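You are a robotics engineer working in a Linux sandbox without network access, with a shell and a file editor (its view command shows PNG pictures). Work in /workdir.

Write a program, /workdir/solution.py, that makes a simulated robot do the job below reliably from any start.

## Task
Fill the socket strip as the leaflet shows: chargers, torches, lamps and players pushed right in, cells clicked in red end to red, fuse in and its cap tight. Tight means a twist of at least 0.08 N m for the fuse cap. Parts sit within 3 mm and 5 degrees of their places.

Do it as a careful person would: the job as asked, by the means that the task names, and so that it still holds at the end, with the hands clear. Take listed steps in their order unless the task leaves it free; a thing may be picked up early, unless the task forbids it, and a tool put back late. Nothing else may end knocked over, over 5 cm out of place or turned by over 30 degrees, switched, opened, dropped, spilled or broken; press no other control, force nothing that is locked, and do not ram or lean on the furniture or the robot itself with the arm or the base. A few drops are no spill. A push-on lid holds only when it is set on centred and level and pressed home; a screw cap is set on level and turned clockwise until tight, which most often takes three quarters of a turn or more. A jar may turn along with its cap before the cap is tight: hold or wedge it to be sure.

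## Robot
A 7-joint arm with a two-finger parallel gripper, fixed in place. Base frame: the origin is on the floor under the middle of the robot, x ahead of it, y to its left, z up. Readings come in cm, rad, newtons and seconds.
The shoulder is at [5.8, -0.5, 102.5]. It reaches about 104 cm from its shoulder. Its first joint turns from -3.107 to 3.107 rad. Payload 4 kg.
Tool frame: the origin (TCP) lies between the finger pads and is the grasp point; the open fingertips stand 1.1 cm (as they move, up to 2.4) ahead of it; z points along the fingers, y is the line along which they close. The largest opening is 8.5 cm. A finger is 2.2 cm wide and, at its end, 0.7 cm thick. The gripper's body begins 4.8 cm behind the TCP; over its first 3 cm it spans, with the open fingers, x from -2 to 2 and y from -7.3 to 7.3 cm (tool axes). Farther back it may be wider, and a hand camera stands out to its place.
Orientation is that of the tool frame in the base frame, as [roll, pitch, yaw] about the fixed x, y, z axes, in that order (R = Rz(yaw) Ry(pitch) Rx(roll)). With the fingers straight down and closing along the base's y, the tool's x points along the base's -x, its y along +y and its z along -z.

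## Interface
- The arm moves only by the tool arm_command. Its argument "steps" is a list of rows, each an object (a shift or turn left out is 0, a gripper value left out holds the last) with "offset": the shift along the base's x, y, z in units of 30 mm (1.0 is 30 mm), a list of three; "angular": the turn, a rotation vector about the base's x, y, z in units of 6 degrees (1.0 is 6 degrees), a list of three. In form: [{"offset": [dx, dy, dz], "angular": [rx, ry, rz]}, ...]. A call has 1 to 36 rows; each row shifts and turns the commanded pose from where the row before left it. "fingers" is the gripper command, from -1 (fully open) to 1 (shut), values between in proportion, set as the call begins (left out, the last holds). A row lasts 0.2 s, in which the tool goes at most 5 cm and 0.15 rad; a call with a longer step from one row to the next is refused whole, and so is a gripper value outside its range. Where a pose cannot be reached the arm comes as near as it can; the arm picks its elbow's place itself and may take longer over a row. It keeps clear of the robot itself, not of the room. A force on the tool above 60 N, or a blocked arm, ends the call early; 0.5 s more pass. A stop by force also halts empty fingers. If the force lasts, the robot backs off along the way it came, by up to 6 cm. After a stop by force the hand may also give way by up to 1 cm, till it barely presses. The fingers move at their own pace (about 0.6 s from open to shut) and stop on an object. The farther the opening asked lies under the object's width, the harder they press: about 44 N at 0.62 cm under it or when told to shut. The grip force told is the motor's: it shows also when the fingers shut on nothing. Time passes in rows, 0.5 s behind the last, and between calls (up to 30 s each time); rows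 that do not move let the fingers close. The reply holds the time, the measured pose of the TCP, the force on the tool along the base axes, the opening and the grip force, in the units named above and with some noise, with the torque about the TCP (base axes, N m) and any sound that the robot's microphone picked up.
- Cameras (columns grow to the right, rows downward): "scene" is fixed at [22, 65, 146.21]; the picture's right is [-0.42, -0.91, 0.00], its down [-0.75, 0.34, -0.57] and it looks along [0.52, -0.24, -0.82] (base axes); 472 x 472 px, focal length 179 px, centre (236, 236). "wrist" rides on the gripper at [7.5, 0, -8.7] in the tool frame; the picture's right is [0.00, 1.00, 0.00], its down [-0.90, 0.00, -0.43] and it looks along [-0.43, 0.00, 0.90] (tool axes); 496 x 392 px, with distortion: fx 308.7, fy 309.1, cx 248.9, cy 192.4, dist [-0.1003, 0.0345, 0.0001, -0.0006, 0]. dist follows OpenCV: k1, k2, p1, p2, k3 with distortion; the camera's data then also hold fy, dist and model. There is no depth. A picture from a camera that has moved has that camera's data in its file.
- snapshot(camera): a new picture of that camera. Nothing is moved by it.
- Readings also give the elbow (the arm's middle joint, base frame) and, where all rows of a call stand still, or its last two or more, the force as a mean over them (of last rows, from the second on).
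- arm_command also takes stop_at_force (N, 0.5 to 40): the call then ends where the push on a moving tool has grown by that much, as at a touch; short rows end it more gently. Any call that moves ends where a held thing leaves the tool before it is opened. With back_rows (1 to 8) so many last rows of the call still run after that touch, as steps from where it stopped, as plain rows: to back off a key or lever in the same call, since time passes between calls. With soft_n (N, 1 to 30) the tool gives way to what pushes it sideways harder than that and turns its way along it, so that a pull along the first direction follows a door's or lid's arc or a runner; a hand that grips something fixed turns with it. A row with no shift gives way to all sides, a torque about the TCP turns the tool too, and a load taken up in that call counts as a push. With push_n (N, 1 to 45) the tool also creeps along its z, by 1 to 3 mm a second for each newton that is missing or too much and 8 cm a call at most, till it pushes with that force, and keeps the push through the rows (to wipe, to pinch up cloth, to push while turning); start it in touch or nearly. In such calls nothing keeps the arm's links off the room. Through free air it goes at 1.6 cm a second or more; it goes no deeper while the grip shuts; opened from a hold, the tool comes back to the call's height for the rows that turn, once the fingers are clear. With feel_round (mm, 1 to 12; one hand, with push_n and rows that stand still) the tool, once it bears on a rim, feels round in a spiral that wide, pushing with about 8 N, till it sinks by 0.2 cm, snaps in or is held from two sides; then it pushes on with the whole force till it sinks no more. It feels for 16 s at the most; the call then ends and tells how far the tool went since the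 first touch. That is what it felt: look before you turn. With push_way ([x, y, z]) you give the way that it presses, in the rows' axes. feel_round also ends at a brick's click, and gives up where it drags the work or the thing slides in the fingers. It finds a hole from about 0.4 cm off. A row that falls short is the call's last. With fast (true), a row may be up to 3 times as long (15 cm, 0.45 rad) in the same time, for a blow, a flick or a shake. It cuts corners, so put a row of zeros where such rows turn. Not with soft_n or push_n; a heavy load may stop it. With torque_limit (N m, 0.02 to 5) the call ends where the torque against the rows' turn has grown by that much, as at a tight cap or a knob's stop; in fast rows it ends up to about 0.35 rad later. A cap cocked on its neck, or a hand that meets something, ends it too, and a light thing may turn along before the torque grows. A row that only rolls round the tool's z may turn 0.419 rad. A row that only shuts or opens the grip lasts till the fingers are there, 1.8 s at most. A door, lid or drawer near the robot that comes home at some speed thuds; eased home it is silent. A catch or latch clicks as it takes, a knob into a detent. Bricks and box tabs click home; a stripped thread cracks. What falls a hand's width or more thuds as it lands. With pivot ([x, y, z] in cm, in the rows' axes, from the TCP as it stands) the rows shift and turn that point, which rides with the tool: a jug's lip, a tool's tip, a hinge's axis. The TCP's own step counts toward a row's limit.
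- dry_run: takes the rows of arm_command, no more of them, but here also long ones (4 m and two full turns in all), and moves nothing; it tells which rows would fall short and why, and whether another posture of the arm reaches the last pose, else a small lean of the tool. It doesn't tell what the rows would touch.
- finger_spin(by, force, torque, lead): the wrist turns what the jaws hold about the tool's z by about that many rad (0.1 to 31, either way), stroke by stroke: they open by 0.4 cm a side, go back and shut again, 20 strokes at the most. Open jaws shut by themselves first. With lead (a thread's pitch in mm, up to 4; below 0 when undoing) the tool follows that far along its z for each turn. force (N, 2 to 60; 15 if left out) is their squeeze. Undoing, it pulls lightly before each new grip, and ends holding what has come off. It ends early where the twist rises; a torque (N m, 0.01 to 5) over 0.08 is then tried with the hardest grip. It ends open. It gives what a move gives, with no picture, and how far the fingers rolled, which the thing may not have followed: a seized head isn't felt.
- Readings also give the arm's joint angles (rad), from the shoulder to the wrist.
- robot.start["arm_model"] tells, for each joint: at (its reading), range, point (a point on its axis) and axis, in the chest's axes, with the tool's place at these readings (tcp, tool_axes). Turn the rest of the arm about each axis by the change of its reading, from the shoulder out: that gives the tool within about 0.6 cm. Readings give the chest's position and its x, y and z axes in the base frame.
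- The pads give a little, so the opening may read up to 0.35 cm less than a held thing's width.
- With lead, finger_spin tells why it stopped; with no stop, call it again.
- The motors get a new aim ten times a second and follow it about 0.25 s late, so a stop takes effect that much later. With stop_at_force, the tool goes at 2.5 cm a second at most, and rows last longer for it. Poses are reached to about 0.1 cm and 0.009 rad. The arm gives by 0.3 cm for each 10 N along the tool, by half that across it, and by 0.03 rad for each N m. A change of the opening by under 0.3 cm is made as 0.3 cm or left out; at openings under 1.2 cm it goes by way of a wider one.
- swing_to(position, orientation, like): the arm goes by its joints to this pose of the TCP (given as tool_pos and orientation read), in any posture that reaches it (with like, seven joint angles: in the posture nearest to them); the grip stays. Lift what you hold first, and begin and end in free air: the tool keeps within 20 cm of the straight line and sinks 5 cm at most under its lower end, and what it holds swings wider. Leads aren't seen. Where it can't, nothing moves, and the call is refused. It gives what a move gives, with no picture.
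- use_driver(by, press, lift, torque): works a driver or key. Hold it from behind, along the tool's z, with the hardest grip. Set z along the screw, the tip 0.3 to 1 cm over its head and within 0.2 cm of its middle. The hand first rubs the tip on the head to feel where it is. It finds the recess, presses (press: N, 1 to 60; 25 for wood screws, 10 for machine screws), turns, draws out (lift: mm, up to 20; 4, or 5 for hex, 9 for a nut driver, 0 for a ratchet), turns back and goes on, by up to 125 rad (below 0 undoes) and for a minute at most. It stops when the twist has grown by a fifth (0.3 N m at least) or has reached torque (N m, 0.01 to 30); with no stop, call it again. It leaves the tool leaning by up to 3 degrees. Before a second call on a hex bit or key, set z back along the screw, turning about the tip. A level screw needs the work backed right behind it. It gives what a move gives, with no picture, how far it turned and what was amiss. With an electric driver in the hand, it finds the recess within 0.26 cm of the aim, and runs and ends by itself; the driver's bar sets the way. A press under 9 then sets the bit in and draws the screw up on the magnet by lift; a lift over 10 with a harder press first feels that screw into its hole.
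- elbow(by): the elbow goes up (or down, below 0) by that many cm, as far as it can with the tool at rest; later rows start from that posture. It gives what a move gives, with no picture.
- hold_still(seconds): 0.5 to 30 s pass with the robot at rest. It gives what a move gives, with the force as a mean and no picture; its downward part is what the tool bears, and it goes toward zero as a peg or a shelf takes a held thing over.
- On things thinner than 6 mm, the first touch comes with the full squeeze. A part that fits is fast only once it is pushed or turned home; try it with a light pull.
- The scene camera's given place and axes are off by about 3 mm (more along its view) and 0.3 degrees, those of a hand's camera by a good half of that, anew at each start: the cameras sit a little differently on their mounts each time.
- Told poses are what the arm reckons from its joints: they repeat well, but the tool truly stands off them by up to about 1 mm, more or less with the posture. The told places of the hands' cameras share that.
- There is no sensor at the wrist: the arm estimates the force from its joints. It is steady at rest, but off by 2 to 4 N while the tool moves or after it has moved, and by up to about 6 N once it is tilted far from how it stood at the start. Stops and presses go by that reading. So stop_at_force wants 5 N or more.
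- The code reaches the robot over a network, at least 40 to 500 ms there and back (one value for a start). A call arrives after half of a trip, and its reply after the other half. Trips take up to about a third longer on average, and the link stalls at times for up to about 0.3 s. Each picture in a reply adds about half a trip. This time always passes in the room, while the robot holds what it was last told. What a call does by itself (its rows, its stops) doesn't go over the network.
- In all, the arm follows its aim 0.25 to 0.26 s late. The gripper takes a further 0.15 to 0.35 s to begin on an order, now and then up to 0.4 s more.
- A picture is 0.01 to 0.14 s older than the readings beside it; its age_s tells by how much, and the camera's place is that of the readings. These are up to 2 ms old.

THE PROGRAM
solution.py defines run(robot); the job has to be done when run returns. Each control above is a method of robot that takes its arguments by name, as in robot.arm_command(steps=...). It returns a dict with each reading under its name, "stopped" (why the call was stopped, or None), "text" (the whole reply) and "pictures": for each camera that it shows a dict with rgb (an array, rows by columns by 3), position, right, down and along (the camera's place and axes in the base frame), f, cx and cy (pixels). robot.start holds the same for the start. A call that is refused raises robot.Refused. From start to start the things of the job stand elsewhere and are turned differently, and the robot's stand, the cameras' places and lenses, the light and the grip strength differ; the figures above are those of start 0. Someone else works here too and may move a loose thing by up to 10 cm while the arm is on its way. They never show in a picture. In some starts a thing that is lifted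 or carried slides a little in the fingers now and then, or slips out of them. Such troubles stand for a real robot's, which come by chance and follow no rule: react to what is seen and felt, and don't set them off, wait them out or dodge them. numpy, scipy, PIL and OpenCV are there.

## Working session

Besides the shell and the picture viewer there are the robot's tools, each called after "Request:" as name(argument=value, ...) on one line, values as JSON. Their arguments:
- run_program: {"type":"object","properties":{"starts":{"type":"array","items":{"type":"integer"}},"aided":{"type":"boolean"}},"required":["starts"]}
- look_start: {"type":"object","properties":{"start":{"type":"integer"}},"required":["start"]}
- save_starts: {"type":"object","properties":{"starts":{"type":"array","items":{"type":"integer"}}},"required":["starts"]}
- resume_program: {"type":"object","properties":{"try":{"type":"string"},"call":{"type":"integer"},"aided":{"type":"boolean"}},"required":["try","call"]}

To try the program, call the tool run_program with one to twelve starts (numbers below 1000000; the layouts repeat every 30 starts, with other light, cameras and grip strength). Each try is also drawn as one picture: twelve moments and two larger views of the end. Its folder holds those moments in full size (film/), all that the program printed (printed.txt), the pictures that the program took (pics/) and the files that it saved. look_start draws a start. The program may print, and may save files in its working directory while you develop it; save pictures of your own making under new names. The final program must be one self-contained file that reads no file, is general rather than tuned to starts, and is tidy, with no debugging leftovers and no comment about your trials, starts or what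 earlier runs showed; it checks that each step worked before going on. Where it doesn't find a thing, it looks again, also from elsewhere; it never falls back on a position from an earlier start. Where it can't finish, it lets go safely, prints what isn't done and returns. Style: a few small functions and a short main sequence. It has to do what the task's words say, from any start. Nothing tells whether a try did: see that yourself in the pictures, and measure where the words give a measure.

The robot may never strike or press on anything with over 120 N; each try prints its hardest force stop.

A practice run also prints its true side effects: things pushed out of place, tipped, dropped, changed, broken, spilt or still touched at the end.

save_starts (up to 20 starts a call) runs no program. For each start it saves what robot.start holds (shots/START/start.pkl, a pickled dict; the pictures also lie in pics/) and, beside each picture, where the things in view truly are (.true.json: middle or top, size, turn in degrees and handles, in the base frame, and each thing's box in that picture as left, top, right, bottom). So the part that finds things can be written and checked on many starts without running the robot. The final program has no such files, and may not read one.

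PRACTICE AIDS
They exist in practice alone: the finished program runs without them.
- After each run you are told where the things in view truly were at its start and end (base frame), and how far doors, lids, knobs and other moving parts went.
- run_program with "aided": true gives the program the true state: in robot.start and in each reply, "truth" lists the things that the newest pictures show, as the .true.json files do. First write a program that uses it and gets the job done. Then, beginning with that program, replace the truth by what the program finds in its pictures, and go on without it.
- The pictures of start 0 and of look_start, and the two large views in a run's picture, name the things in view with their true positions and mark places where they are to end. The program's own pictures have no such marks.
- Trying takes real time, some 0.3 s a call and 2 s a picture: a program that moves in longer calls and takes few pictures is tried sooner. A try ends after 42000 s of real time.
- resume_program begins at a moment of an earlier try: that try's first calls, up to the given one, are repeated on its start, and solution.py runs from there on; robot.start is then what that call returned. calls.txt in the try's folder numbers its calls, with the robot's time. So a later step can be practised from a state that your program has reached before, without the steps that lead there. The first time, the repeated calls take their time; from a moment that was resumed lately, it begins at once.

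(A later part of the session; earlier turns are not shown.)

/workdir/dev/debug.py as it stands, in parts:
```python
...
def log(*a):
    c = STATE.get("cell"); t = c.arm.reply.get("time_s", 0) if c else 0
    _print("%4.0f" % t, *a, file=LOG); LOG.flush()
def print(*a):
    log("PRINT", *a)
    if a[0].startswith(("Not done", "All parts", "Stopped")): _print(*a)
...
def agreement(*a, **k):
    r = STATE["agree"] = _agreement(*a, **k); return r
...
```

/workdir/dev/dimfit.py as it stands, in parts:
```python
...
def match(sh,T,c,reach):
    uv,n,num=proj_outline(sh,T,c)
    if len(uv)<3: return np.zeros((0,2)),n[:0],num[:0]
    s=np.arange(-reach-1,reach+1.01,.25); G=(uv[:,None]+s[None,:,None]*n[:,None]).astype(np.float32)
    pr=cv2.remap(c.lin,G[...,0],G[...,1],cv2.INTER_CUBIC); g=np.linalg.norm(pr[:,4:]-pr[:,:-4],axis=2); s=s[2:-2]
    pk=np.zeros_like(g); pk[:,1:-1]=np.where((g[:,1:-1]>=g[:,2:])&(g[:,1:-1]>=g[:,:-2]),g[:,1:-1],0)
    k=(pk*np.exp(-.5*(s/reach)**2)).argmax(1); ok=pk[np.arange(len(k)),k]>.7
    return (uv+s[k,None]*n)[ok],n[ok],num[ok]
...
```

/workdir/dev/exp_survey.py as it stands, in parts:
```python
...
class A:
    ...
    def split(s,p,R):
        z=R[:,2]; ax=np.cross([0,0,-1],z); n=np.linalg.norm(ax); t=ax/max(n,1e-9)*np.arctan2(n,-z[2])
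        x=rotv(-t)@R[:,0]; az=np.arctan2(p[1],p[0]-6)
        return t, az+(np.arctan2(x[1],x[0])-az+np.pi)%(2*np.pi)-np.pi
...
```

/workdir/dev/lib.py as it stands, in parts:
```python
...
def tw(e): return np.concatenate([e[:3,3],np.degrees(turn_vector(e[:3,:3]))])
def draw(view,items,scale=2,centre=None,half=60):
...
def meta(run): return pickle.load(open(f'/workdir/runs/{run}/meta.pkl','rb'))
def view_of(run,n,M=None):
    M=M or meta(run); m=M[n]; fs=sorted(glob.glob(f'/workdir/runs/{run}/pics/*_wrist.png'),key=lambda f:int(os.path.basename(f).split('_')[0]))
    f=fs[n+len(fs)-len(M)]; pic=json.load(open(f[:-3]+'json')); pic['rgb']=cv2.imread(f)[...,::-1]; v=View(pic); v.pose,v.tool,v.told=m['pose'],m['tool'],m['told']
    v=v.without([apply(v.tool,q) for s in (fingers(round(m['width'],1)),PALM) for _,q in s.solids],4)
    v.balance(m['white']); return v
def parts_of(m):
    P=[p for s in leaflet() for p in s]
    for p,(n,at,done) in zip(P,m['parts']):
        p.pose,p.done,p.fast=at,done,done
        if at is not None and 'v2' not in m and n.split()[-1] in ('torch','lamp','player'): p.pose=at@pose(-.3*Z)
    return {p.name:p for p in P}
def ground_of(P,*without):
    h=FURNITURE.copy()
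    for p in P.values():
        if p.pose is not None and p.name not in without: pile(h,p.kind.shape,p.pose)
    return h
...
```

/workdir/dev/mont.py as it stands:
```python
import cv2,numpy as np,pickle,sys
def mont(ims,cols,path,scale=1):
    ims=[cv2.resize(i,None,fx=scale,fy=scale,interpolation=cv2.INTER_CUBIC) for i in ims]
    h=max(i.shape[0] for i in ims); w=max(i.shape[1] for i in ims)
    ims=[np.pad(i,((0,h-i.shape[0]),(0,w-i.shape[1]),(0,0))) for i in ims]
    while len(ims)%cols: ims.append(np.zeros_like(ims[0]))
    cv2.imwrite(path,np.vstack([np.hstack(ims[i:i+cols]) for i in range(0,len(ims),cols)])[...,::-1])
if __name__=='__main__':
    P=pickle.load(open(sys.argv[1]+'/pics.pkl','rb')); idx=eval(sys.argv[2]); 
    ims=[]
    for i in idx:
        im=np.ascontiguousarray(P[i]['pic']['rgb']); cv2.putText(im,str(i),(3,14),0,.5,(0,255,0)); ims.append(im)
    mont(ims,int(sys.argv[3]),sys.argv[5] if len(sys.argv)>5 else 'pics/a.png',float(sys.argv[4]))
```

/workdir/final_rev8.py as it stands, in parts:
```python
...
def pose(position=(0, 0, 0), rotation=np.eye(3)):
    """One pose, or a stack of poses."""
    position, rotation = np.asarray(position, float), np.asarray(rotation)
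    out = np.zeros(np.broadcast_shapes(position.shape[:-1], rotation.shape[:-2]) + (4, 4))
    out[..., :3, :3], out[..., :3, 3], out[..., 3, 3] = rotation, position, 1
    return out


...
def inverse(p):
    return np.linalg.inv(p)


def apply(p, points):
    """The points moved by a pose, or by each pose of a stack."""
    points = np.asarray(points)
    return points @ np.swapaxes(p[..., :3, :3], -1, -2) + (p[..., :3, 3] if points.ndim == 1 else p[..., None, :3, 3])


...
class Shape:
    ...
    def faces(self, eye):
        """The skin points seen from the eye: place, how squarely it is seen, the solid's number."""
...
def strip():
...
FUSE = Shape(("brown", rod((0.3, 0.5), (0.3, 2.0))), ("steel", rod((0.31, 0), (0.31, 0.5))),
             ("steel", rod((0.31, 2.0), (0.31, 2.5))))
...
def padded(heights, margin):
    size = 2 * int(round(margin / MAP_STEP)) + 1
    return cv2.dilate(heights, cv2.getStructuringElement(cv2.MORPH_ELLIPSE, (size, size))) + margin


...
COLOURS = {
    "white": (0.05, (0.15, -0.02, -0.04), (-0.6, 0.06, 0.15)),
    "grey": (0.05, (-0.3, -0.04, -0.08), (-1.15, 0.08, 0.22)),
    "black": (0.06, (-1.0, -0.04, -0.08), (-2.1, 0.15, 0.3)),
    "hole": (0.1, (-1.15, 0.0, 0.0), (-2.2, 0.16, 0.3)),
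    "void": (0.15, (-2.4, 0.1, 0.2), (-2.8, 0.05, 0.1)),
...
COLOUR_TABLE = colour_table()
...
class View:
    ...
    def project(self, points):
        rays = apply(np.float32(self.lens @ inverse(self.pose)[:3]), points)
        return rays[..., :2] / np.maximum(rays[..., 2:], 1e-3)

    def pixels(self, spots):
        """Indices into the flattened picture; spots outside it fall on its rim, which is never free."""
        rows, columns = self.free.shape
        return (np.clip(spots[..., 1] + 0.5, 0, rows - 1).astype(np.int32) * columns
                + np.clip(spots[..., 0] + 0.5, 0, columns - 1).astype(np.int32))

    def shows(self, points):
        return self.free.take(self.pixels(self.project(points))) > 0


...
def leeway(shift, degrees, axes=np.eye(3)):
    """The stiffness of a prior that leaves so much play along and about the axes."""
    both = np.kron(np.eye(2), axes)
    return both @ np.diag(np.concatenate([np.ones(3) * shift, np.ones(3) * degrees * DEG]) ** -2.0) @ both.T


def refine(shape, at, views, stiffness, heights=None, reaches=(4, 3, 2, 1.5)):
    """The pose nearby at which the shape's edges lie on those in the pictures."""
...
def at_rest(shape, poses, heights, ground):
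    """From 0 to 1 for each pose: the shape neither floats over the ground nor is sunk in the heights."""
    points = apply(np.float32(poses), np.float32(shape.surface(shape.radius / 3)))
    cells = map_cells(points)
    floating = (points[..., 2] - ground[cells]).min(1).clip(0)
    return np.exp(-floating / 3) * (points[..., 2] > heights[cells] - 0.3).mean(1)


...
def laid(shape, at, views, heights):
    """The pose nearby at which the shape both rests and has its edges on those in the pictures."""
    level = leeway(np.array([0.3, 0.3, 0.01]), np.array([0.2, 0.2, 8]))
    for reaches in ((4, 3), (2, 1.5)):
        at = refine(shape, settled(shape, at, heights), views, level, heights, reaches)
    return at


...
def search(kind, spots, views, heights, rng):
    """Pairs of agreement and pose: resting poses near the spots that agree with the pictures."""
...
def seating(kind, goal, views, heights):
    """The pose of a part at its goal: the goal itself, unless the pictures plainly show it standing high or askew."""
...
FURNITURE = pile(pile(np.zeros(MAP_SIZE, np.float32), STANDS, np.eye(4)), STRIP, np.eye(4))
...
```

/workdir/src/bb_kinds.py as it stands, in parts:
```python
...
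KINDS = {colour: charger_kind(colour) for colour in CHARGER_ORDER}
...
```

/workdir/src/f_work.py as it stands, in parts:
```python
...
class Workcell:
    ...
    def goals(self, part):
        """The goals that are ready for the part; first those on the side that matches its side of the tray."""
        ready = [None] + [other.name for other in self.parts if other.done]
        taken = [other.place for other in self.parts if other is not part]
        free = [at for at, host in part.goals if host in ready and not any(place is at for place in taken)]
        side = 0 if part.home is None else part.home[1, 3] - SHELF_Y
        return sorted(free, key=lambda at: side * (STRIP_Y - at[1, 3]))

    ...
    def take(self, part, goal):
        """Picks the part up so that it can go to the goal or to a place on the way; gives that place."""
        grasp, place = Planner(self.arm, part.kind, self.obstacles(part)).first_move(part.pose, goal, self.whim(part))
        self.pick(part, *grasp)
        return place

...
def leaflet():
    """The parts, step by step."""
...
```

View /workdir/pics/a.png

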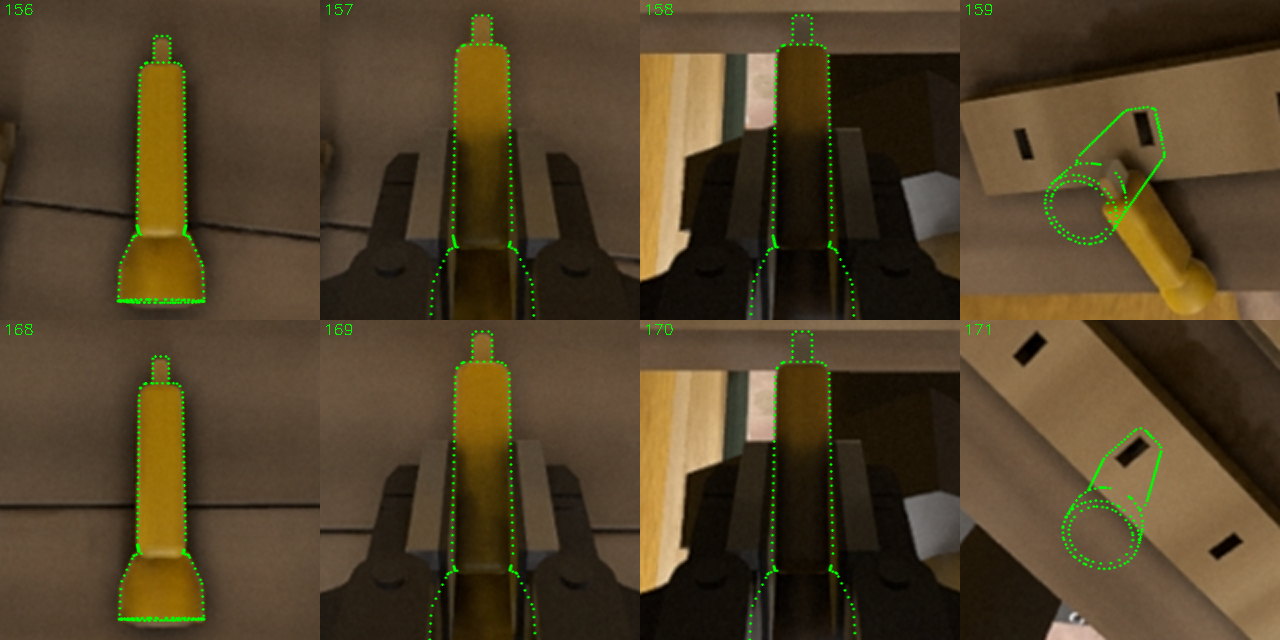

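```bash
cd /workdir; sed -n '740,746p' runs/040_start125/calls.txt | cut -c1-220; python - <<'EOF'
import glob,re
for f in sorted(glob.glob('/workdir/runs/0[34]*/log.txt')):
    cur=None; L=open(f).read().splitlines()
    for i,l in enumerate(L):
        if '== FIT' in l: cur=l.split('FIT')[1].split('#')[0].strip()
        m=re.search(r'plan .* w ([\d.]+) askew \d+ -> (.*)',l)
        if m and cur and 'torch' in cur and float(m[1])!=2.0 and float(m[1])<3:
            nxt=[x for x in L[i+1:i+90]]; out=[]
            for x in nxt:
                if ' plan ' in x: break
                if 'PRINT' in x or 'confirmed' in x or ' find ' in x or 'snap' in x and 'press' in x: out.append(re.sub(r'\s+',' ',x)[5:62])
            print(f[14:26],l.split()[0],cur[:3],'w',m[1],re.search(r'lean \d+',l)[0],re.sub(r'\s+',' ',m[2])[:18],'|',' | '.join(out[:3]))
EOF
```

```text
740 1505.3 s snapshot
741 1506.8 s arm_command
742 1510.1 s arm_command
743 1511.4 s arm_command
744 1513.5 s arm_command
745 1515.6 s arm_command
746 1519.6 s arm_command
030_start1/l 951 red w 2.1 lean 1 goal 0.5s | press 12.70/9 12.25/12 end 12.25/2 snap | find red torch 0.91 at [-14.77 9.52 10.16] tilt 0 err [-0 | confirmed red torch at [-14.76 9.5 10.15] tilt 0 err [-0.
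031_start10/ 1257 red w 2.1 lean 45 [-8.61 -8.5 1.6 0. | find red torch 0.89 at [-8.59 -8.51 4.14] tilt 1 err [0.0
031_start10/ 1298 red w 2.1 lean 10 goal 0.2s | press 14.92/13 14.84/17 14.22/15 end 14.22/3 snap | find red torch 0.79 at [-14.71 9.56 10.18] tilt 2 err [ 0 | confirmed red torch at [-14.76 9.5 10.15] tilt 0 err [-0.
031_start10/ 1654 yel w 2.1 lean 10 goal 0.2s | press 15.52/12 14.88/8 end 14.88/-0 snap | find yellow torch 0.69 at [ 4.44 9.42 10.13] tilt 1 err [ | confirmed yellow torch at [ 4.44 9.5 10.15] tilt 0 err [ 
031_start12/ 1043 red w 2.1 lean 10 goal 0.5s | press 15.28/10 15.24/16 14.98/17 14.97/24 14.52/23 end 14 | find red torch 0.80 at [-14.72 9.51 10.15] tilt 1 err [ 0 | confirmed red torch at [-14.76 9.5 10.15] tilt 0 err [-0.
031_start12/ 1345 yel w 2.1 lean 10 goal 0.2s | press 15.67/12 15.64/17 15.34/19 15.29/23 14.89/23 end 14 | find yellow torch 0.61 at [ 4.44 9.59 10.2 ] tilt 1 err [ | confirmed yellow torch at [ 4.44 9.5 10.15] tilt 0 err [ 
031_start13/ 2027 yel w 2.1 lean 15 goal 0.2s | PRINT yellow torch: the fingers met something on their wa | find yellow torch 0.45 views [297, 298] | find yellow torch 0.44 views [323, 324]
031_start13/ 2506 yel w 1.2 lean 35 [-28.61 -8.5 1.6 0 | PRINT yellow torch: it did not go down into its place | PRINT yellow torch: it did not go down into its place | PRINT yellow torch: it did not go down into its place
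031_start13/ 3199 yel w 2.1 lean 10 goal 0.1s | PRINT yellow torch: it has been moved | find yellow torch 0.47 views [544, 545] | find yellow torch 0.34 views [570, 571]
031_start14/ 1300 yel w 2.1 lean 10 goal 0.2s | press 12.72/11 12.23/11 end 12.23/1 snap | find yellow torch 0.72 at [ 4.48 9.48 10.19] tilt 1 err [ | confirmed yellow torch at [ 4.44 9.5 10.15] tilt 0 err [-
031_start16/ 1593 yel w 2.1 lean 55 goal 0.4s | press 14.94/10 14.75/13 14.68/19 14.21/20 end 14.23/0 sna | find yellow torch 0.62 at [ 4.45 9.53 10.14] tilt 1 err [ | confirmed yellow torch at [ 4.44 9.5 10.15] tilt 0 err [ 
031_start16/ 1784 yel w 2.1 lean 0 goal 0.1s | PRINT yellow torch: it did not click in | PRINT yellow torch: it did not click in
031_start16/ 2134 yel w 2.1 lean 59 [-3.61 -8.5 1.6 0. | find yellow torch 0.70 at [-3.62 -8.52 4.15] tilt 1 err [
031_start16/ 2181 yel w 2.1 lean 11 goal 0.2s | press 12.91/11 12.71/14 12.66/18 12.20/20 end 12.20/0 sna | find yellow torch 0.63 at [ 4.44 9.47 10.1 ] tilt 0 err [ | confirmed yellow torch at [ 4.44 9.5 10.15] tilt 0 err [ 
031_start17/ 1188 yel w 2.1 lean 10 goal 0.4s | press 12.96/14 12.27/12 end 12.27/2 snap | find yellow torch 0.78 at [ 4.43 9.5 10.16] tilt 1 err [  | confirmed yellow torch at [ 4.44 9.5 10.15] tilt 0 err [ 
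032_start10/ 954 red w 2.1 lean 45 [-8.61 -8.5 1.6 0. | find red torch 0.89 at [-8.59 -8.49 4.17] tilt 0 err [0.0
032_start10/ 997 red w 2.1 lean 10 goal 0.2s | find red torch 1.13 at [-14.73 9.49 10.66] tilt 1 err [ 0 | press 16.69/7 16.69/11 16.65/16 16.45/16 16.13/24 end 16. | find red torch 1.10 at [-14.73 9.48 10.12] tilt 0 err [ 0
033_start18/ 828 red w 2.1 lean 0 goal 0.5s | press 12.89/12 12.77/18 12.34/19 end 12.35/2 snap | find red torch 0.92 at [-14.77 9.53 10.14] tilt 0 err [ 0 | confirmed red torch at [-14.76 9.5 10.15] tilt 0 err [ 0.
033_start19/ 1049 red w 2.1 lean 9 goal 0.2s | press 14.80/9 14.71/13 14.62/16 14.15/16 end 14.15/-2 sna | find red torch 0.94 at [-14.75 9.47 10.15] tilt 0 err [-0 | confirmed red torch at [-14.76 9.5 10.15] tilt 0 err [-0.
033_start19/ 1370 yel w 2.1 lean 10 goal 0.2s | PRINT yellow torch: the arm was stopped on its way (stopp | PRINT yellow torch: it slipped out of the fingers | find yellow torch 0.84 at [ 1.66 -5.98 0.8 ] tilt 85 err 
033_start19/ 1476 yel w 2.1 lean 9 goal 0.2s | press 15.53/9 14.90/6 end 14.91/-1 snap | find yellow torch 0.84 at [ 4.44 9.55 10.13] tilt 1 err [ | confirmed yellow torch at [ 4.44 9.5 10.15] tilt 0 err [-
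033_start20/ 1068 red w 2.1 lean 9 goal 0.5s | press 15.19/5 15.07/9 15.07/14 15.03/19 15.01/23 14.98/27 | find red torch 0.88 at [-14.78 9.49 10.16] tilt 1 err [ 0 | confirmed red torch at [-14.76 9.5 10.15] tilt 0 err [ 0.
033_start20/ 1505 yel w 2.1 lean 10 goal 0.2s | press 15.73/8 15.51/12 15.02/13 end 15.02/0 snap | find yellow torch 0.67 at [ 4.43 9.55 10.17] tilt 0 err [ | confirmed yellow torch at [ 4.44 9.5 10.15] tilt 0 err [ 
033_start21/ 1145 yel w 2.1 lean 46 goal 0.4s | press 14.44/9 14.42/16 14.39/22 14.18/23 13.77/21 end 13. | find yellow torch 0.77 at [ 4.42 9.49 10.17] tilt 1 err [ | confirmed yellow torch at [ 4.44 9.5 10.15] tilt 0 err [ 
033_start22/ 1244 yel w 2.1 lean 10 goal 0.2s | press 12.86/10 12.72/15 12.61/22 12.19/18 end 12.20/-0 sn | find yellow torch 0.84 at [ 4.42 9.48 10.17] tilt 1 err [ | confirmed yellow torch at [ 4.44 9.5 10.15] tilt 0 err [-
033_start23/ 816 red w 2.1 lean 10 goal 0.5s | press 12.99/10 12.97/16 12.32/12 end 12.28/1 snap | find red torch 0.90 at [-14.75 9.51 10.18] tilt 0 err [ 0 | confirmed red torch at [-14.76 9.5 10.15] tilt 0 err [ 0.
034_start24/ 849 red w 2.1 lean 1 goal 0.5s | press 12.94/10 12.92/18 12.28/15 end 12.28/-1 snap | find red torch 0.82 at [-14.76 9.53 10.16] tilt 0 err [-0 | confirmed red torch at [-14.76 9.5 10.15] tilt 0 err [-0.
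034_start24/ 1155 yel w 2.1 lean 10 goal 0.2s | press 12.76/9 12.66/16 12.21/16 end 12.21/-0 snap | find yellow torch 0.87 at [ 4.43 9.49 10.16] tilt 1 err [ | confirmed yellow torch at [ 4.44 9.5 10.15] tilt 0 err [-
034_start25/ 1205 red w 2.1 lean 45 goal 0.2s | press 14.22/13 13.99/16 13.53/16 end 13.54/1 snap | find red torch 0.87 at [-14.82 9.51 10.17] tilt 1 err [-0 | confirmed red torch at [-14.76 9.5 10.15] tilt 0 err [ 0.
034_start25/ 1558 yel w 2.1 lean 10 goal 0.2s | press 12.71/9 12.25/11 end 12.25/1 snap | find yellow torch 0.78 at [ 4.45 9.49 10.14] tilt 1 err [ | confirmed yellow torch at [ 4.44 9.5 10.15] tilt 0 err [-
034_start26/ 1177 red w 2.1 lean 45 goal 0.2s | press 14.41/13 14.14/16 13.76/17 end 13.78/2 snap | find red torch 0.99 at [-14.82 9.53 10.18] tilt 1 err [ 0 | confirmed red torch at [-14.76 9.5 10.15] tilt 0 err [ 0.
034_start26/ 1602 yel w 2.1 lean 10 goal 0.2s | press 12.90/9 12.40/10 end 12.40/0 snap | find yellow torch 0.81 at [ 4.52 9.47 10.2 ] tilt 1 err [ | confirmed yellow torch at [ 4.44 9.5 10.15] tilt 0 err [-
034_start27/ 1269 yel w 1.2 lean 52 [-28.61 -8.5 1.6 0 | find yellow torch 0.80 at [-28.54 -4.69 1.94] tilt 106 er | find yellow torch 0.75 at [-28.56 -4.69 1.94] tilt 106 er
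034_start27/ 1339 yel w 1.2 lean 6 [29.1 9.9 1.05 84. | find yellow torch 0.76 at [30.96 8.05 1.02] tilt 89 err [
034_start27/ 1386 yel w 1.2 lean 49 [-23.61 -8.5 1.6 0 | find yellow torch 0.71 at [-23.62 -8.58 4.08] tilt 1 err 
034_start27/ 1428 yel w 2.1 lean 10 goal 0.2s | press 12.93/7 12.90/14 12.22/12 end 12.22/2 snap | find yellow torch 0.68 at [ 4.45 9.54 10.18] tilt 0 err [ | confirmed yellow torch at [ 4.44 9.5 10.15] tilt 0 err [-
034_start28/ 5292 red w 2.1 lean 25 [-8.61 -8.5 1.6 0. | find red torch 0.85 at [-8.6 -8.53 4.13] tilt 1 err [-0.0
034_start28/ 5331 red w 2.1 lean 10 goal 0.2s | press 14.71/8 14.63/12 14.13/12 end 14.13/-0 snap | find red torch 0.95 at [-14.76 9.53 10.11] tilt 1 err [-0 | confirmed red torch at [-14.76 9.5 10.15] tilt 0 err [-0.
034_start28/ 5760 yel w 2.1 lean 9 goal 0.2s | press 15.63/9 15.46/13 15.37/16 15.15/20 15.10/24 end 15. | find yellow torch 0.71 at [ 4.44 9.62 10.18] tilt 2 err [ | confirmed yellow torch at [ 4.44 9.5 10.15] tilt 0 err [-
034_start29/ 1309 yel w 2.1 lean 9 goal 0.1s | press 15.60/10 15.53/15 15.30/17 15.20/21 15.05/21 15.00/ | find yellow torch 0.74 at [ 4.48 9.57 10.25] tilt 2 err [ | confirmed yellow torch at [ 4.44 9.5 10.15] tilt 0 err [-
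040_start114 1641 red w 2.1 lean 1 goal 0.5s | press 12.82/9 12.73/14 12.27/14 end 12.27/-2 snap | find red torch 1.04 at [-14.75 9.54 10.15] tilt 0 views [ | confirmed red torch at [-14.76 9.5 10.15] tilt 0
040_start114 1994 yel w 2.1 lean 10 goal 0.2s | press 12.97/13 12.93/18 12.25/15 end 12.25/-2 snap | find yellow torch 0.90 at [ 4.48 9.5 10.14] tilt 1 views  | confirmed yellow torch at [ 4.44 9.5 10.15] tilt 0
040_start117 990 red w 2.1 lean 35 goal 0.2s | press 14.09/14 13.85/18 13.41/19 end 13.41/1 snap | find red torch 0.98 at [-14.75 9.49 10.19] tilt 0 views [ | confirmed red torch at [-14.76 9.5 10.15] tilt 0
040_start117 1318 yel w 2.1 lean 45 goal 0.4s | press 14.26/14 14.01/18 13.57/21 end 13.59/2 snap | find yellow torch 0.72 at [ 4.43 9.46 10.12] tilt 1 views | confirmed yellow torch at [ 4.44 9.5 10.15] tilt 0
040_start120 873 red w 2.1 lean 10 goal 0.4s | press 15.09/10 14.85/12 14.41/14 end 14.41/0 snap | find red torch 0.90 at [-14.78 9.53 10.15] tilt 1 views [ | confirmed red torch at [-14.76 9.5 10.15] tilt 0
040_start120 1172 yel w 2.1 lean 10 goal 0.1s | press 15.62/11 15.53/11 15.33/18 14.91/18 end 14.93/3 sna | find yellow torch 0.71 at [ 4.45 9.58 10.2 ] tilt 2 views | confirmed yellow torch at [ 4.44 9.5 10.15] tilt 0
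040_start121 874 red w 2.1 lean 1 goal 0.4s | press 13.02/14 12.84/18 12.79/24 12.75/26 12.74/29 12.26/ | find red torch 0.92 at [-14.7 9.51 10.23] tilt 1 views [1 | confirmed red torch at [-14.76 9.5 10.15] tilt 0
040_start121 1112 yel w 2.1 lean 1 [32. 3.95 1.05 90. | find yellow torch 0.90 at [31.93 1.35 0.8 ] tilt 85 views
040_start121 1145 yel w 2.1 lean 55 goal 0.3s | press 14.88/12 14.64/14 14.22/16 end 14.23/3 snap | find yellow torch 0.82 at [ 4.51 9.6 10.2 ] tilt 2 views  | confirmed yellow torch at [ 4.44 9.5 10.15] tilt 0
040_start122 848 red w 2.1 lean 35 goal 0.3s | press 13.95/13 13.83/17 13.73/23 13.69/25 13.31/25 end 13 | find red torch 0.94 at [-14.85 9.54 10.13] tilt 2 views [ | confirmed red torch at [-14.76 9.5 10.15] tilt 0
040_start122 1120 yel w 2.1 lean 10 goal 0.2s | press 12.82/10 12.76/15 12.26/16 end 12.26/2 snap | find yellow torch 0.79 at [ 4.41 9.46 10.12] tilt 0 views | confirmed yellow torch at [ 4.44 9.5 10.15] tilt 0
040_start123 967 red w 2.1 lean 1 goal 0.4s | press 12.96/12 12.31/9 end 12.31/-0 snap | find red torch 0.84 at [-14.79 9.47 10.18] tilt 0 views [ | confirmed red torch at [-14.76 9.5 10.15] tilt 0
040_start123 1239 yel w 2.1 lean 49 [-28.61 -8.5 1.6 0 | PRINT yellow torch: it did not go down into its place | PRINT yellow torch: it did not go down into its place | find yellow torch 0.71 at [-25.52 -8.55 2.62] tilt 89 vie
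040_start123 1503 yel w 2.1 lean 49 [-28.61 -8.5 1.6 0 | find yellow torch 0.79 at [-28.56 -8.54 4.09] tilt 1 view
040_start123 1572 yel w 2.1 lean 1 goal 0.2s | press 12.33/6 12.29/12 12.25/19 11.59/16 end 11.59/-1 sna | find yellow torch 0.79 at [ 4.47 9.45 10.13] tilt 1 views | confirmed yellow torch at [ 4.44 9.5 10.15] tilt 0
040_start124 1272 yel w 2.1 lean 45 goal 0.3s | press 14.32/13 14.29/19 14.03/24 13.62/21 end 13.64/3 sna | find yellow torch 0.78 at [ 4.45 9.56 10.16] tilt 1 views | confirmed yellow torch at [ 4.44 9.5 10.15] tilt 0
040_start125 1029 red w 2.1 lean 45 goal 0.2s | press 14.08/6 14.00/11 13.56/14 end 13.57/-3 snap | find red torch 0.99 at [-14.84 9.51 10.17] tilt 1 views [ | confirmed red torch at [-14.76 9.5 10.15] tilt 0
040_start125 1369 yel w 1.3 lean 49 [-23.61 -8.5 1.6 0 | find yellow torch 0.78 at [-24.15 -12.58 1.94] tilt 106 v | find yellow torch 0.79 at [-24.1 -12.56 1.95] tilt 106 vi
040_start125 1438 yel w 1.2 lean 9 [32. 3.95 1.05 90. | find yellow torch 0.82 at [31.94 1.34 1.02] tilt 89 views
040_start125 1475 yel w 1.2 lean 49 [-23.61 -8.5 1.6 0 | find yellow torch 0.34 views [171, 172] | PRINT yellow torch: it was not found | PRINT yellow torch: it was not found
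040_start126 2347 red w 2.1 lean 25 [-13.61 -8.5 1.6 0 | find red torch 0.84 at [-13.62 -8.45 4.14] tilt 0 views [
040_start126 2393 red w 2.1 lean 10 goal 0.1s | press 15.06/9 14.90/13 14.82/17 14.32/17 end 14.33/-1 sna | find red torch 0.95 at [-14.74 9.51 10.12] tilt 1 views [ | confirmed red torch at [-14.76 9.5 10.15] tilt 0
040_start126 2649 yel w 2.1 lean 0 [-35.55 0.1 1.05 0 | find yellow torch 0.84 at [-33.09 0.2 0.8 ] tilt 85 views
040_start126 2751 yel w 2.1 lean 10 goal 0.1s | press 15.57/7 15.43/11 15.36/15 14.84/15 end 14.84/-3 sna | find yellow torch 0.71 at [ 4.47 9.45 10.13] tilt 1 views | confirmed yellow torch at [ 4.44 9.5 10.15] tilt 0
040_start127 1153 yel w 2.1 lean 10 [ 32. 3.95 1.05 69 | find yellow torch 0.88 at [31.95 1.4 0.8 ] tilt 85 views 
040_start127 1188 yel w 2.1 lean 45 goal 0.3s | press 14.11/12 14.02/19 13.54/19 end 13.55/2 snap | find yellow torch 0.70 at [ 4.34 9.54 10.23] tilt 1 views | confirmed yellow torch at [ 4.44 9.5 10.15] tilt 0
```

```bash
cd /workdir; awk '$1>=330 && $1<=1330' runs/040_start126/log.txt | grep -v -E "tap |lower True|in_view" | cut -c1-150 | awk '!/glimpse/ || /black|teal/' | head -70
```

```text
 330   find fuse cap 1.02 at [-22.31   9.5    5.05] tilt 1 views [27, 28]
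 330   confirmed fuse cap at [-22.33   9.5    5.08] tilt 0
 330 == FIT black charger #123 view 28
 339   find black charger 0.71 at [-0.05  0.02  3.72] tilt 2 views [29, 30]
 339   plan [ 0.01 -0.16  5.91] lean 10 slant -2 yaw 89 w 5.2 askew 0 -> goal 0.2s
 356   hold 0.67 best 0.67 at 0.1  w 5.24 at [-0.06  0.03  7.19] tilt 1 view 32
 356       #136 arm_command z 10.48 F [-0.4, 1.3, -0.1] Tz 0.24 w 0.0 stopped in row 8: the held thing left the tool; the commanded pose is  
 360 PRINT black charger: it left the fingers
 360 PRINT black charger: it slipped out of the fingers
 364 == FIT white charger #139 view 32
 364 == SURVEY #139
 391   glimpse teal charger 0.73 at [32.79  8.57  2.6 ] tilt 90 views [39, 40]
 391   glimpse black charger 0.52 at [-8.06  5.03  5.67] tilt 111 views [39, 40]
 422   find white charger 0.77 at [-20.71   0.01   3.65] tilt 0 views [41, 42]
 422   plan [-20.71  -0.18   5.84] lean 10 slant 0 yaw 90 w 5.2 askew 0 -> goal 0.1s
 438   hold 0.63 best 0.63 at 0.0  w 5.21 at [-20.66   0.     7.1 ] tilt 0 view 44
 443   hold 0.61 best 0.61 at 0.1  w 5.21 at [2.99 9.58 8.61] tilt 0 view 45
 443   put [3.04 9.41 6.89] lean 10 slant 0 yaw 90
 449       lower False off [ 0.05 -0.04  1.09] 0.1 F -0.3 J [ 0.65  1.08  0.1   0.85 -0.14  1.05  0.23]
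 455       #177 arm_command z 6.90 F [-8.9, -4.9, 19.1] Tz 0.06 w 5.21  {'heard': 'snap'}
 458       press 7.98/5 7.78/9 7.48/13 7.33/17 6.90/19 end 6.90/3 snap
 468   find white charger 1.04 at [3.09 9.5  4.64] tilt 0 views [46, 47]
 468   confirmed white charger at [3.04 9.5  4.65] tilt 0
 468 == FIT purple charger #185 view 47
 477   find purple charger 0.79 at [-9.82 -0.76  3.85] tilt 0 views [48, 49]
 477   plan [-9.93 -0.99  5.95] lean 10 slant -0 yaw 64 w 6.8 askew 0 -> goal 0.2s
 494   hold 0.74 best 0.74 at 0.0  w 6.79 at [-9.84 -0.74 11.86] tilt 0 view 51
 498   hold 0.74 best 0.74 at 0.0  w 6.79 at [11.16  9.52  8.87] tilt 0 view 52
 498   put [11.17  9.3   6.93] lean 10 slant 0 yaw 90
 504       lower False off [ 0.05 -0.02  1.26] 0.3 F 1.0 J [ 0.52  1.13  0.06  0.71 -0.12  1.13  0.33]
 513       #208 arm_command z 6.94 F [-11.6, -6.0, 20.9] Tz 0.08 w 6.79  {'heard': 'snap'}
 516       press 8.18/6 7.89/9 7.57/11 7.49/15 7.40/20 7.34/22 6.94/21 end 6.94/2 snap
 526   find purple charger 1.11 at [11.19  9.51  4.84] tilt 0 views [53, 54]
 526   confirmed purple charger at [11.17  9.5   4.85] tilt 0
 526 == FIT grey charger #216 view 54
 535   find grey charger 0.77 at [10.49 -0.01  3.65] tilt 0 views [55, 56]
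 535   plan [10.49 -0.19  5.84] lean 10 slant -0 yaw 90 w 5.2 askew 0 -> goal 0.1s
 550   hold 0.63 best 0.63 at 0.0  w 5.21 at [10.51  0.05  7.1 ] tilt 0 view 58
 553   hold 0.62 best 0.62 at 0.0  w 5.21 at [19.38  9.54  8.59] tilt 0 view 59
 553   put [19.44  9.3   6.84] lean 10 slant 0 yaw 90
 560       lower False off [0.1  0.01 1.16] 0.4 F 0.7 J [ 0.4   1.26  0.05  0.43 -0.13  1.29  0.42]
 567       #238 arm_command z 6.81 F [-9.5, -4.8, 20.5] Tz 0.41 w 5.21  {'heard': 'snap'}
 570       press 8.00/6 7.77/9 7.44/11 7.35/16 7.29/20 6.81/20 end 6.82/1 snap
 581   find grey charger 1.05 at [19.46  9.5   4.63] tilt 1 views [60, 61]
 581   confirmed grey charger at [19.44  9.5   4.65] tilt 0
 581 == FIT teal charger #246 view 61
 589   find teal charger 0.76 at [32.81  8.57  2.59] tilt 90 views [62, 63]
 589   CLEAR AWAY black charger [-5.23  9.5   4.  ]
 599   find black charger 0.48  views [64, 65]
 599 == SURVEY #254
 626   glimpse teal charger 0.74 at [32.77  8.57  2.6 ] tilt 90 views [72, 73]
 626   glimpse black charger 0.36  views [72, 73]
 675   glimpse black charger 0.38  views [80, 81]
 675 == SURVEY #287
 708   glimpse teal charger 0.73 at [32.77  8.58  2.6 ] tilt 90 views [88, 89]
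 708   glimpse black charger 0.43  views [88, 89]
 756   glimpse black charger 0.39  views [96, 97]
 756 == SURVEY #321
 788   glimpse teal charger 0.74 at [32.78  8.57  2.6 ] tilt 90 views [104, 105]
 788   glimpse black charger 0.52 at [-7.42  4.05  5.22] tilt 154 views [104, 105]
 814       #343 elbow z 12.71 F [-1.2, 0.0, -0.3] Tz 0.07 w 8.47  {'out of reach, approached as far as the arm can': 'row 1'}
 817   find black charger 0.48  views [106, 107]
 817 == SURVEY #345
 844   glimpse teal charger 0.74 at [32.8   8.57  2.6 ] tilt 90 views [114, 115]
 844   glimpse black charger 0.37  views [114, 115]
 890   glimpse black charger 0.39  views [122, 123]
 890 PRINT teal charger: it was not found
 896 == FIT black charger #381 view 123
 896 == SURVEY #381
 926   glimpse teal charger 0.74 at [32.77  8.57  2.6 ] tilt 90 views [130, 131]
```

```bash
cd /workdir; awk '$1>=1284 && $1<=1700' runs/040_start126/log.txt | grep -E "black|plan|PRINT" | cut -c1-130 | head -24; python - <<'EOF'
exec(open('/workdir/dev/lib.py').read())
run='040_start126'; M=meta(run); ims=[]
p=parts_of(M[64])['black charger']; print(tw(p.pose))
for n in (64,65,106,107):
    v=view_of(run,n,M); q=parts_of(M[n])['black charger']
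    ims.append(draw(v,[(q.kind.shape,q.pose)],2,p.middle,80))
mont(ims,4,'pics/a.png')
EOF
```

```text
1284   glimpse black charger 0.39  views [202, 203]
1284 PRINT black charger: it was not found
1320   glimpse black charger 0.42  views [210, 211]
1366   glimpse black charger 0.37  views [218, 219]
1375   plan [32.66  9.73  3.67] lean 30 slant -0 yaw 96 w 6.8 askew 0 -> [-33.    -0.75   2.6    0.   127.28 127.28] 1.0s
1418   plan [-33.15   0.67   3.26] lean 0 slant -0 yaw 93 w 6.8 askew 0 -> [-33.85   0.1    2.6   69.28  69.28  69.28] 0.7s
1461   plan [-31.42   0.04   3.31] lean 50 slant 0 yaw 180 w 6.8 askew 0 -> [-10.    -0.17   3.     0.     0.    90.  ] 0.9s
1513   plan [-9.22 -0.12  5.93] lean 0 slant -0 yaw 180 w 6.8 askew 0 -> goal 0.0s
1562 == FIT black charger #685 view 242
1591   glimpse black charger 0.50  views [249, 250]
1636   glimpse black charger 0.57 at [-4.21  4.08  5.13] tilt 152 views [257, 258]
1650   find black charger 0.49  views [259, 260]
1678   glimpse black charger 0.38  views [267, 268]
[ -7.73   5.54   5.9   72.1  -85.43  21.96]
```

View /workdir/pics/a.png

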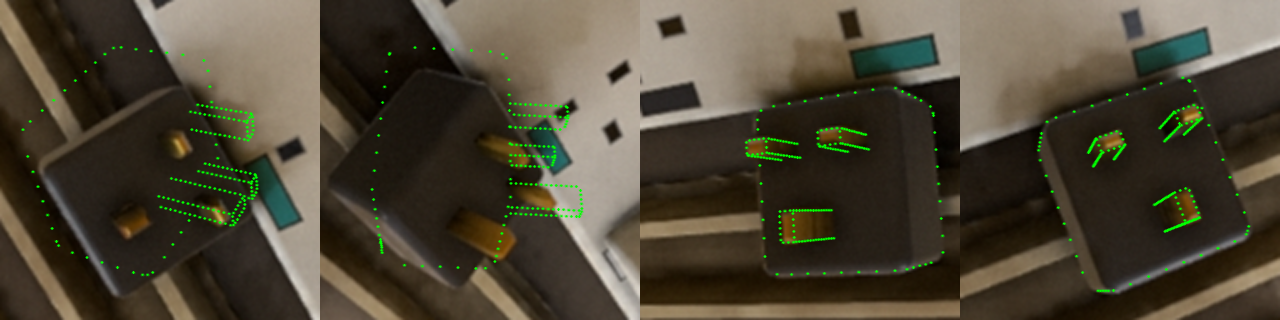

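```bash
cd /workdir; awk '$1>=1678 && $1<=2000' runs/040_start126/log.txt | grep -E "black|plan|PRINT" | cut -c1-130 | head -14; sed -n '40,100p' dev/lib.py | grep -n -A7 -E "def (meta|view_of|parts_of|ground_of)"; python - <<'EOF'
exec(open('/workdir/dev/lib.py').read())
run='040_start126'; M=meta(run)
P=parts_of(M[106]); q=P['black charger']; G=ground_of(P,q) if 'ground_of' in globals() else None
V=[view_of(run,n,M) for n in (106,107)]
at=q.pose
for k in range(2):
    at=refine(q.kind.shape,at,V,leeway(.3,8),G); print(tw(at), agreement(q.kind.shape,at[None],V,heights=G), at_rest(q.kind.shape,at[None],G,padded(G,.5)))
l=laid(q.kind.shape,at,V,G); print(tw(l), agreement(q.kind.shape,l[None],V,heights=G), at_rest(q.kind.shape,l[None],G,padded(G,.5)))
for pr in ((64,65),(259,260)):
    W=[view_of(run,n,M) for n in pr]; print(pr, agreement(q.kind.shape,np.array([at,l]),W,heights=G))
for pr in ((34,35,36),(67,68,69),(83,84,85)):
    W=[view_of(run,n,M) for n in pr]; print(pr, agreement(q.kind.shape,np.array([at,l]),W,heights=G))
v=V[0]; s,f,num=q.kind.shape.faces(apply(inverse(at),v.pose[:3,3])); px=v.pixels(v.project(apply(at,s)))
for n in np.unique(num):
    c=q.kind.shape.solids[n][0]; print(n,c,(num==n).sum(),np.median(v.tints.reshape(-1,3)[px[num==n]],0)/[1,1,.7], COLOUR_TABLE[list(COLOURS).index(c)][v.codes.take(px[num==n])].mean())
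EOF
```

```text
1678   glimpse black charger 0.38  views [267, 268]
1724   glimpse black charger 0.38  views [275, 276]
1756   glimpse black charger 0.60 at [-4.18  4.09  5.2 ] tilt 152 views [283, 284]
1778   find black charger 0.52 at [-4.19  4.07  5.18] tilt 151 views [285, 286]
1778   plan [-4.19  3.1   5.23] lean 21 slant 0 yaw 90 w 4.8 askew 0 -> [ 32.     0.75   2.6  -69.28 -69.28 -69.28] 0.8s
1784   in_view 0.49 black charger at [-4.19  4.07  5.18] tilt 151 view 287
1816 == FIT black charger #794 view 289
1830   find black charger 0.59 at [31.9   1.16  2.6 ] tilt 90 views [290, 291]
1830   plan [31.91  2.11  3.71] lean 10 slant 0 yaw 90 w 4.8 askew 0 -> [-33.46   0.56   2.6  100.84 -41.77 100.84] 0.9s
1837   in_view 0.41 black charger at [31.9   1.16  2.6 ] tilt 90 view 292
1869 == FIT black charger #818 view 294
1881   find black charger 0.74 at [-32.35  -0.54   2.6 ] tilt 90 views [295, 296]
1881   plan [-31.15  -1.77   3.58] lean 30 slant 0 yaw -46 w 4.8 askew 0 -> [-5.17  0.    3.    0.    0.    0.  ] 0.8s
1892   in_view 0.57 black charger at [-32.35  -0.54   2.6 ] tilt 90 view 297
13:def meta(run): return pickle.load(open(f'/workdir/runs/{run}/meta.pkl','rb'))
14:def view_of(run,n,M=None):
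15-    M=M or meta(run); m=M[n]; fs=sorted(glob.glob(f'/workdir/runs/{run}/pics/*_wrist.png'),key=lambda f:int(os.path.basename(f).split('_')[0]))
16-    f=fs[n+len(fs)-len(M)]; pic=json.load(open(f[:-3]+'json')); pic['rgb']=cv2.imread(f)[...,::-1]; v=View(pic); v.pose,v.tool,v.told=m['pose'],m['tool'],m['told']
17-    v=v.without([apply(v.tool,q) for s in (fingers(round(m['width'],1)),PALM) for _,q in s.solids],4)
18-    v.balance(m['white']); return v
19:def parts_of(m):
20-    P=[p for s in leaflet() for p in s]
21-    for p,(n,at,done) in zip(P,m['parts']):
22-        p.pose,p.done,p.fast=at,done,done
23-        if at is not None and 'v2' not in m and n.split()[-1] in ('torch','lamp','player'): p.pose=at@pose(-.3*Z)
24-    return {p.name:p for p in P}
25:def ground_of(P,*without):
26-    h=FURNITURE.copy()
27-    for p in P.values():
28-        if p.pose is not None and p.name not in without: pile(h,p.kind.shape,p.pose)
29-    return h
30-def truth_at(m,key):
31-    t=[t for t in m['truth'] if key in t['name']][0]; return apply(inverse(m['bench']),t['centre']),t['tilt'],(t['yaw']-np.degrees(np.arctan2(m['bench'][1,0],m['bench'][0,0]))+180)%360-180
[  -7.4     4.37    5.79  113.28 -113.07   25.39] [0.5] [0.56]
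[  -7.41    4.37    5.79  113.21 -113.02   25.38] [0.5] [0.54]
[  -7.37    4.26    8.94  121.61 -123.93    4.15] [0.23] [0.85]
(64, 65) [0.52 0.19]
(259, 260) [0.18 0.2 ]
(34, 35, 36) [0.28 0.3 ]
(67, 68, 69) [0.53 0.26]
(83, 84, 85) [0.53 0.25]
0 black 117 [-1.42  0.1   0.14] 0.4450429
5 brass 24 [-1.42  0.29  1.05] 0.6754163
6 brass 29 [-1.67  0.27  0.68] 0.42359895
7 brass 29 [-1.73  0.23  0.76] 0.42451283
```

```bash
cd /workdir; python - <<'EOF'
import glob,re,collections
for f in sorted(glob.glob('/workdir/runs/0*/log.txt')):
    if int(f[14:17])<27: continue
    L=open(f).read().splitlines(); last={}; out=[]
    for l in L:
        m=re.match(r' *(\d+) +(find|glimpse) (.*?) ([01]\.\d\d) (.*)views \[(\d+)',l)
        if not m: continue
        if m[2]=='find' and (not m[5].strip() or float(m[4])<.56):
            e=re.search(r'err \[(.*?)\]',m[5] if m[5].strip() else last.get(m[3],''))
            err=sum(float(x)**2 for x in e[1].split())**.5 if e else -1
            out.append('%s:%s v%s e%.1f'%(m[3].replace(' charger','C').replace(' torch','T').replace(' ',''),m[4][1:],m[6],err))
        if m[5].strip(): last[m[3]]=m[5]
    if out: print(f[14:26],len(out),' '.join(out[:14]))
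EOF
```

```text
027_start0/l 1 yellowT:.53 v133 e0.1
027_start1/l 4 cell4:.55 v100 e1.3 cell4:.33 v113 e1.4 cell4:.46 v206 e1.2 cell4:.52 v251 e1.4
027_start7/l 2 greenlamp:.54 v172 e0.1 orangelamp:.53 v192 e0.1
031_start10/ 1 blackC:.51 v67 e0.9
031_start12/ 1 orangelamp:.52 v164 e0.0
031_start13/ 34 yellowT:.48 v157 e0.1 yellowT:.44 v183 e0.9 yellowT:.43 v201 e3.9 orangelamp:.52 v227 e0.1 orangelamp:.55 v232 e0.1 yellowT:.39 v234 e0.9 yellowT:.46 v260 e0.9 yellowT:.51 v286 e1.3 yellowT:.45 v297 e0.9 yellowT:.44 v323 e0.9 yellowT:.41 v349 e0.9 yellowT:.52 v375 e1.2 yellowT:.32 v403 e3.2 yellowT:.44 v429 e3.2
031_start16/ 1 orangelamp:.53 v204 e0.2
032_start10/ 19 blueplayer:.51 v48 e15.6 blueplayer:.53 v50 e15.8 blueplayer:.54 v52 e15.5 blueplayer:.51 v62 e49.4 blueplayer:.55 v90 e50.7 blueplayer:.52 v107 e50.2 blueplayer:.53 v127 e50.1 blueplayer:.47 v137 e51.2 blueplayer:.48 v155 e40.9 blueplayer:.55 v173 e53.7 blueplayer:.51 v175 e48.1 blueplayer:.53 v177 e49.8 blueplayer:.55 v189 e49.6 blueplayer:.54 v199 e49.7
033_start20/ 1 orangelamp:.53 v182 e0.2
033_start21/ 1 yellowT:.53 v151 e0.0
034_start25/ 1 tealC:.44 v72 e0.9
034_start27/ 1 yellowT:.50 v183 e0.1
040_start124 1 greenlamp:.55 v133 e-1.0
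040_start125 1 yellowT:.34 v171 e-1.0
040_start126 4 blackC:.48 v64 e-1.0 blackC:.48 v106 e-1.0 blackC:.49 v259 e-1.0 blackC:.52 v285 e-1.0
```

```bash
cd /workdir; cat > /tmp/fz.py <<'EOF'
exec(open('/workdir/dev/lib.py').read())
goal=leaflet()[0][0].goals[0][0]
for d in sorted(glob.glob('/workdir/runs/040_*')+glob.glob('/workdir/runs/033_*')):
    run=os.path.basename(d); M=meta(run); L=open(d+'/log.txt').read()
    import re
    v=[int(x) for x in re.findall(r'find fuse [\d.]+ .*views \[(\d+)',L)][-1]
    def sc(ns):
        V=[view_of(run,n,[{**m,'white':M[-1]['white']} for m in M]) for n in ns]; V=[x for x in V if x.shows(goal[:3,3])]
        if not V: return -1
        at=seating(KINDS['fuse'],goal,V,FURNITURE); at=refine(FUSE,at,V,leeway(.06,1),FURNITURE); return agreement(FUSE,at[None],V,heights=FURNITURE)[0]
    print(run,'empty calib %.2f survey %.2f'%(sc([3,4]),sc([7,8,9])),'seated %.2f'%sc([v,v+1]))
EOF
python /tmp/fz.py
```

```text
033_start18 empty calib 0.39 survey 0.34 seated 0.46
033_start19 empty calib 0.35 survey 0.35 seated 0.56
033_start20 empty calib 0.41 survey 0.34 seated 0.51
033_start21 empty calib 0.39 survey 0.34 seated 0.50
033_start22 empty calib 0.35 survey 0.34 seated 0.48
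033_start23 empty calib 0.36 survey 0.35 seated 0.52
040_start114 empty calib 0.39 survey 0.35 seated 0.49
040_start117 empty calib 0.37 survey 0.33 seated 0.44
040_start120 empty calib 0.41 survey 0.35 seated 0.53
040_start121 empty calib 0.34 survey 0.36 seated 0.53
040_start122 empty calib 0.39 survey 0.36 seated 0.51
040_start123 empty calib 0.38 survey 0.31 seated 0.50
040_start124 empty calib 0.37 survey 0.35 seated 0.45
040_start125 empty calib 0.36 survey 0.35 seated 0.47
040_start126 empty calib 0.38 survey 0.32 seated 0.56
040_start127 empty calib 0.39 survey 0.37 seated 0.47
```

```bash
cd /workdir; awk '$1>=590 && $1<=1075' runs/040_start114/log.txt | grep -v -E "lower True|in_view|glimpse" | awk '/tap /{n++; z=z" "$(NF-2); next} {if(n){print "      taps",n,z; n=0; z=""} print}' | cut -c1-210 | head -50
```

```text
 593   hold 0.56 best 0.57 at 0.4  w 5.28 at [11.04  9.56  8.87] tilt 0 view 59
 593   put [11.14  9.5   7.06] lean 0 slant 0 yaw 0
 598       lower False off [0.07 0.07 2.29] 0.1 F 0.1 J [ 0.66  1.01  0.45  0.99 -0.41  1.22 -1.05]
      taps 33  9.35 9.35 9.36 9.35 9.36 9.34 9.33 9.34 9.33 9.34 9.35 9.34 9.34 9.33 9.33 9.32 9.32 9.33 9.33 9.32 9.31 9.32 9.33 9.32 9.31 9.34 9.40 9.36 9.39 9.44 9.38 9.48 9.50
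 727       press 9.32/4 9.31/11 9.31/17 9.27/24 9.24/26 9.15/28 9.09/29 8.94/31 end 9.52/-1 
 727 PRINT purple charger: it did not click in
 730   hold 0.59 best 0.59 at -0.1  w 5.21 at [11.15  9.48 11.49] tilt 0 view 60
 730   put [11.14  9.5   7.06] lean 0 slant 0 yaw 0
 737       lower False off [ 0.05 -0.05  1.81] 0.2 F -1.9 J [ 0.66  1.02  0.44  1.   -0.4   1.2  -1.05]
      taps 33  8.90 8.87 8.88 8.90 8.90 8.90 8.88 8.85 8.87 8.88 8.87 8.86 8.85 8.88 8.85 8.87 8.86 8.84 8.85 8.85 8.86 8.85 8.86 8.85 8.85 8.87 8.96 8.89 8.96 8.94 9.01 9.00 9.06
 866       press 8.84/3 8.84/10 8.84/17 8.82/23 8.69/25 8.62/27 8.62/29 8.61/32 end 9.23/-1 
 866 PRINT purple charger: it did not click in
 869   hold 0.52 best 0.52 at -0.2  w 5.21 at [11.11  9.55 10.99] tilt 0 view 61
 869   put [11.14  9.5   7.06] lean 0 slant 0 yaw 0
 876       lower False off [0.04 0.07 1.52] 0.1 F 0.1 J [ 0.66  1.02  0.44  1.   -0.4   1.19 -1.05]
 887       press 8.59/8 8.58/14 8.57/18 8.57/25 8.59/28 8.58/33 end 8.56/-2 
 908       press 8.55/4 8.57/12 8.55/20 8.55/25 8.53/32 8.45/39 8.31/40 7.98/40 7.83/40 7.34/35 7.35/41 7.34/44 7.35/48 end 7.35/1 
 920   find purple charger 0.72 at [12.26  9.18  6.8 ] tilt 42 views [62, 63]
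 929   find purple charger 0.84 at [12.09  9.39  6.8 ] tilt 42 views [64, 65]
 929 PRINT purple charger: it does not sit in its place
 935 == FIT grey charger #433 view 65
 935 == SURVEY #433
 988   find grey charger 0.80 at [10.45  0.02  3.66] tilt 0 views [74, 75]
 988   CLEAR AWAY purple charger [19.44  9.5   4.  ]
 996   find purple charger 0.76 at [12.27  9.4   6.8 ] tilt 42 views [76, 77]
 996   plan [12.74  9.4   8.34] lean 2 slant -0 yaw -0 w 5.2 askew 0 -> goal 0.0s
1017   hold 0.69 best 0.69 at -0.2  w 5.25 at [12.27  9.39  8.78] tilt 42 view 79
1017       #468 arm_command z 9.03 F [0.9, 1.6, -2.1] Tz 0.07 w 5.25  {'the forearm leant on something, up to 21 N': ''}
1022       #469 elbow z 8.87 F [0.2, 1.1, -2.4] Tz 0.05 w 5.25  {'out of reach, approached as far as the arm can': 'row 1', 'the forearm leant on something, up to 22 N': ''}
1026   hold 0.63 best 0.63 at 0.2  w 5.25 at [-9.9  -0.03  7.3 ] tilt 0 view 80
1026   put [-10.49   0.     5.34] lean 40 slant 0 yaw -0
1033       lower False off [0.01 0.07 0.33] 0.4 F 0.1 J [ 1.33  0.99  0.26  1.42  0.48  1.07 -2.25]
1038 == FIT grey charger #476 view 80
1046   find grey charger 0.78 at [10.44 -0.04  3.65] tilt 0 views [81, 82]
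1046   plan [10.44 -0.04  5.85] lean 0 slant 0 yaw 90 w 5.2 askew 0 -> goal 0.1s
1064   hold 0.51 best 0.51 at 0.0  w 5.21 at [10.44  0.03  7.14] tilt 0 view 84
1067   hold 0.55 best 0.55 at 0.0  w 5.21 at [19.47  9.47  8.58] tilt 0 view 85
1067   put [19.44  9.45  6.85] lean 0 slant 0 yaw 90
1074       lower False off [ 0.01 -0.    0.97] 0.1 F -3.3 J [ 0.19  1.15 -0.54  0.79  0.51  1.3   0.2 ]
```

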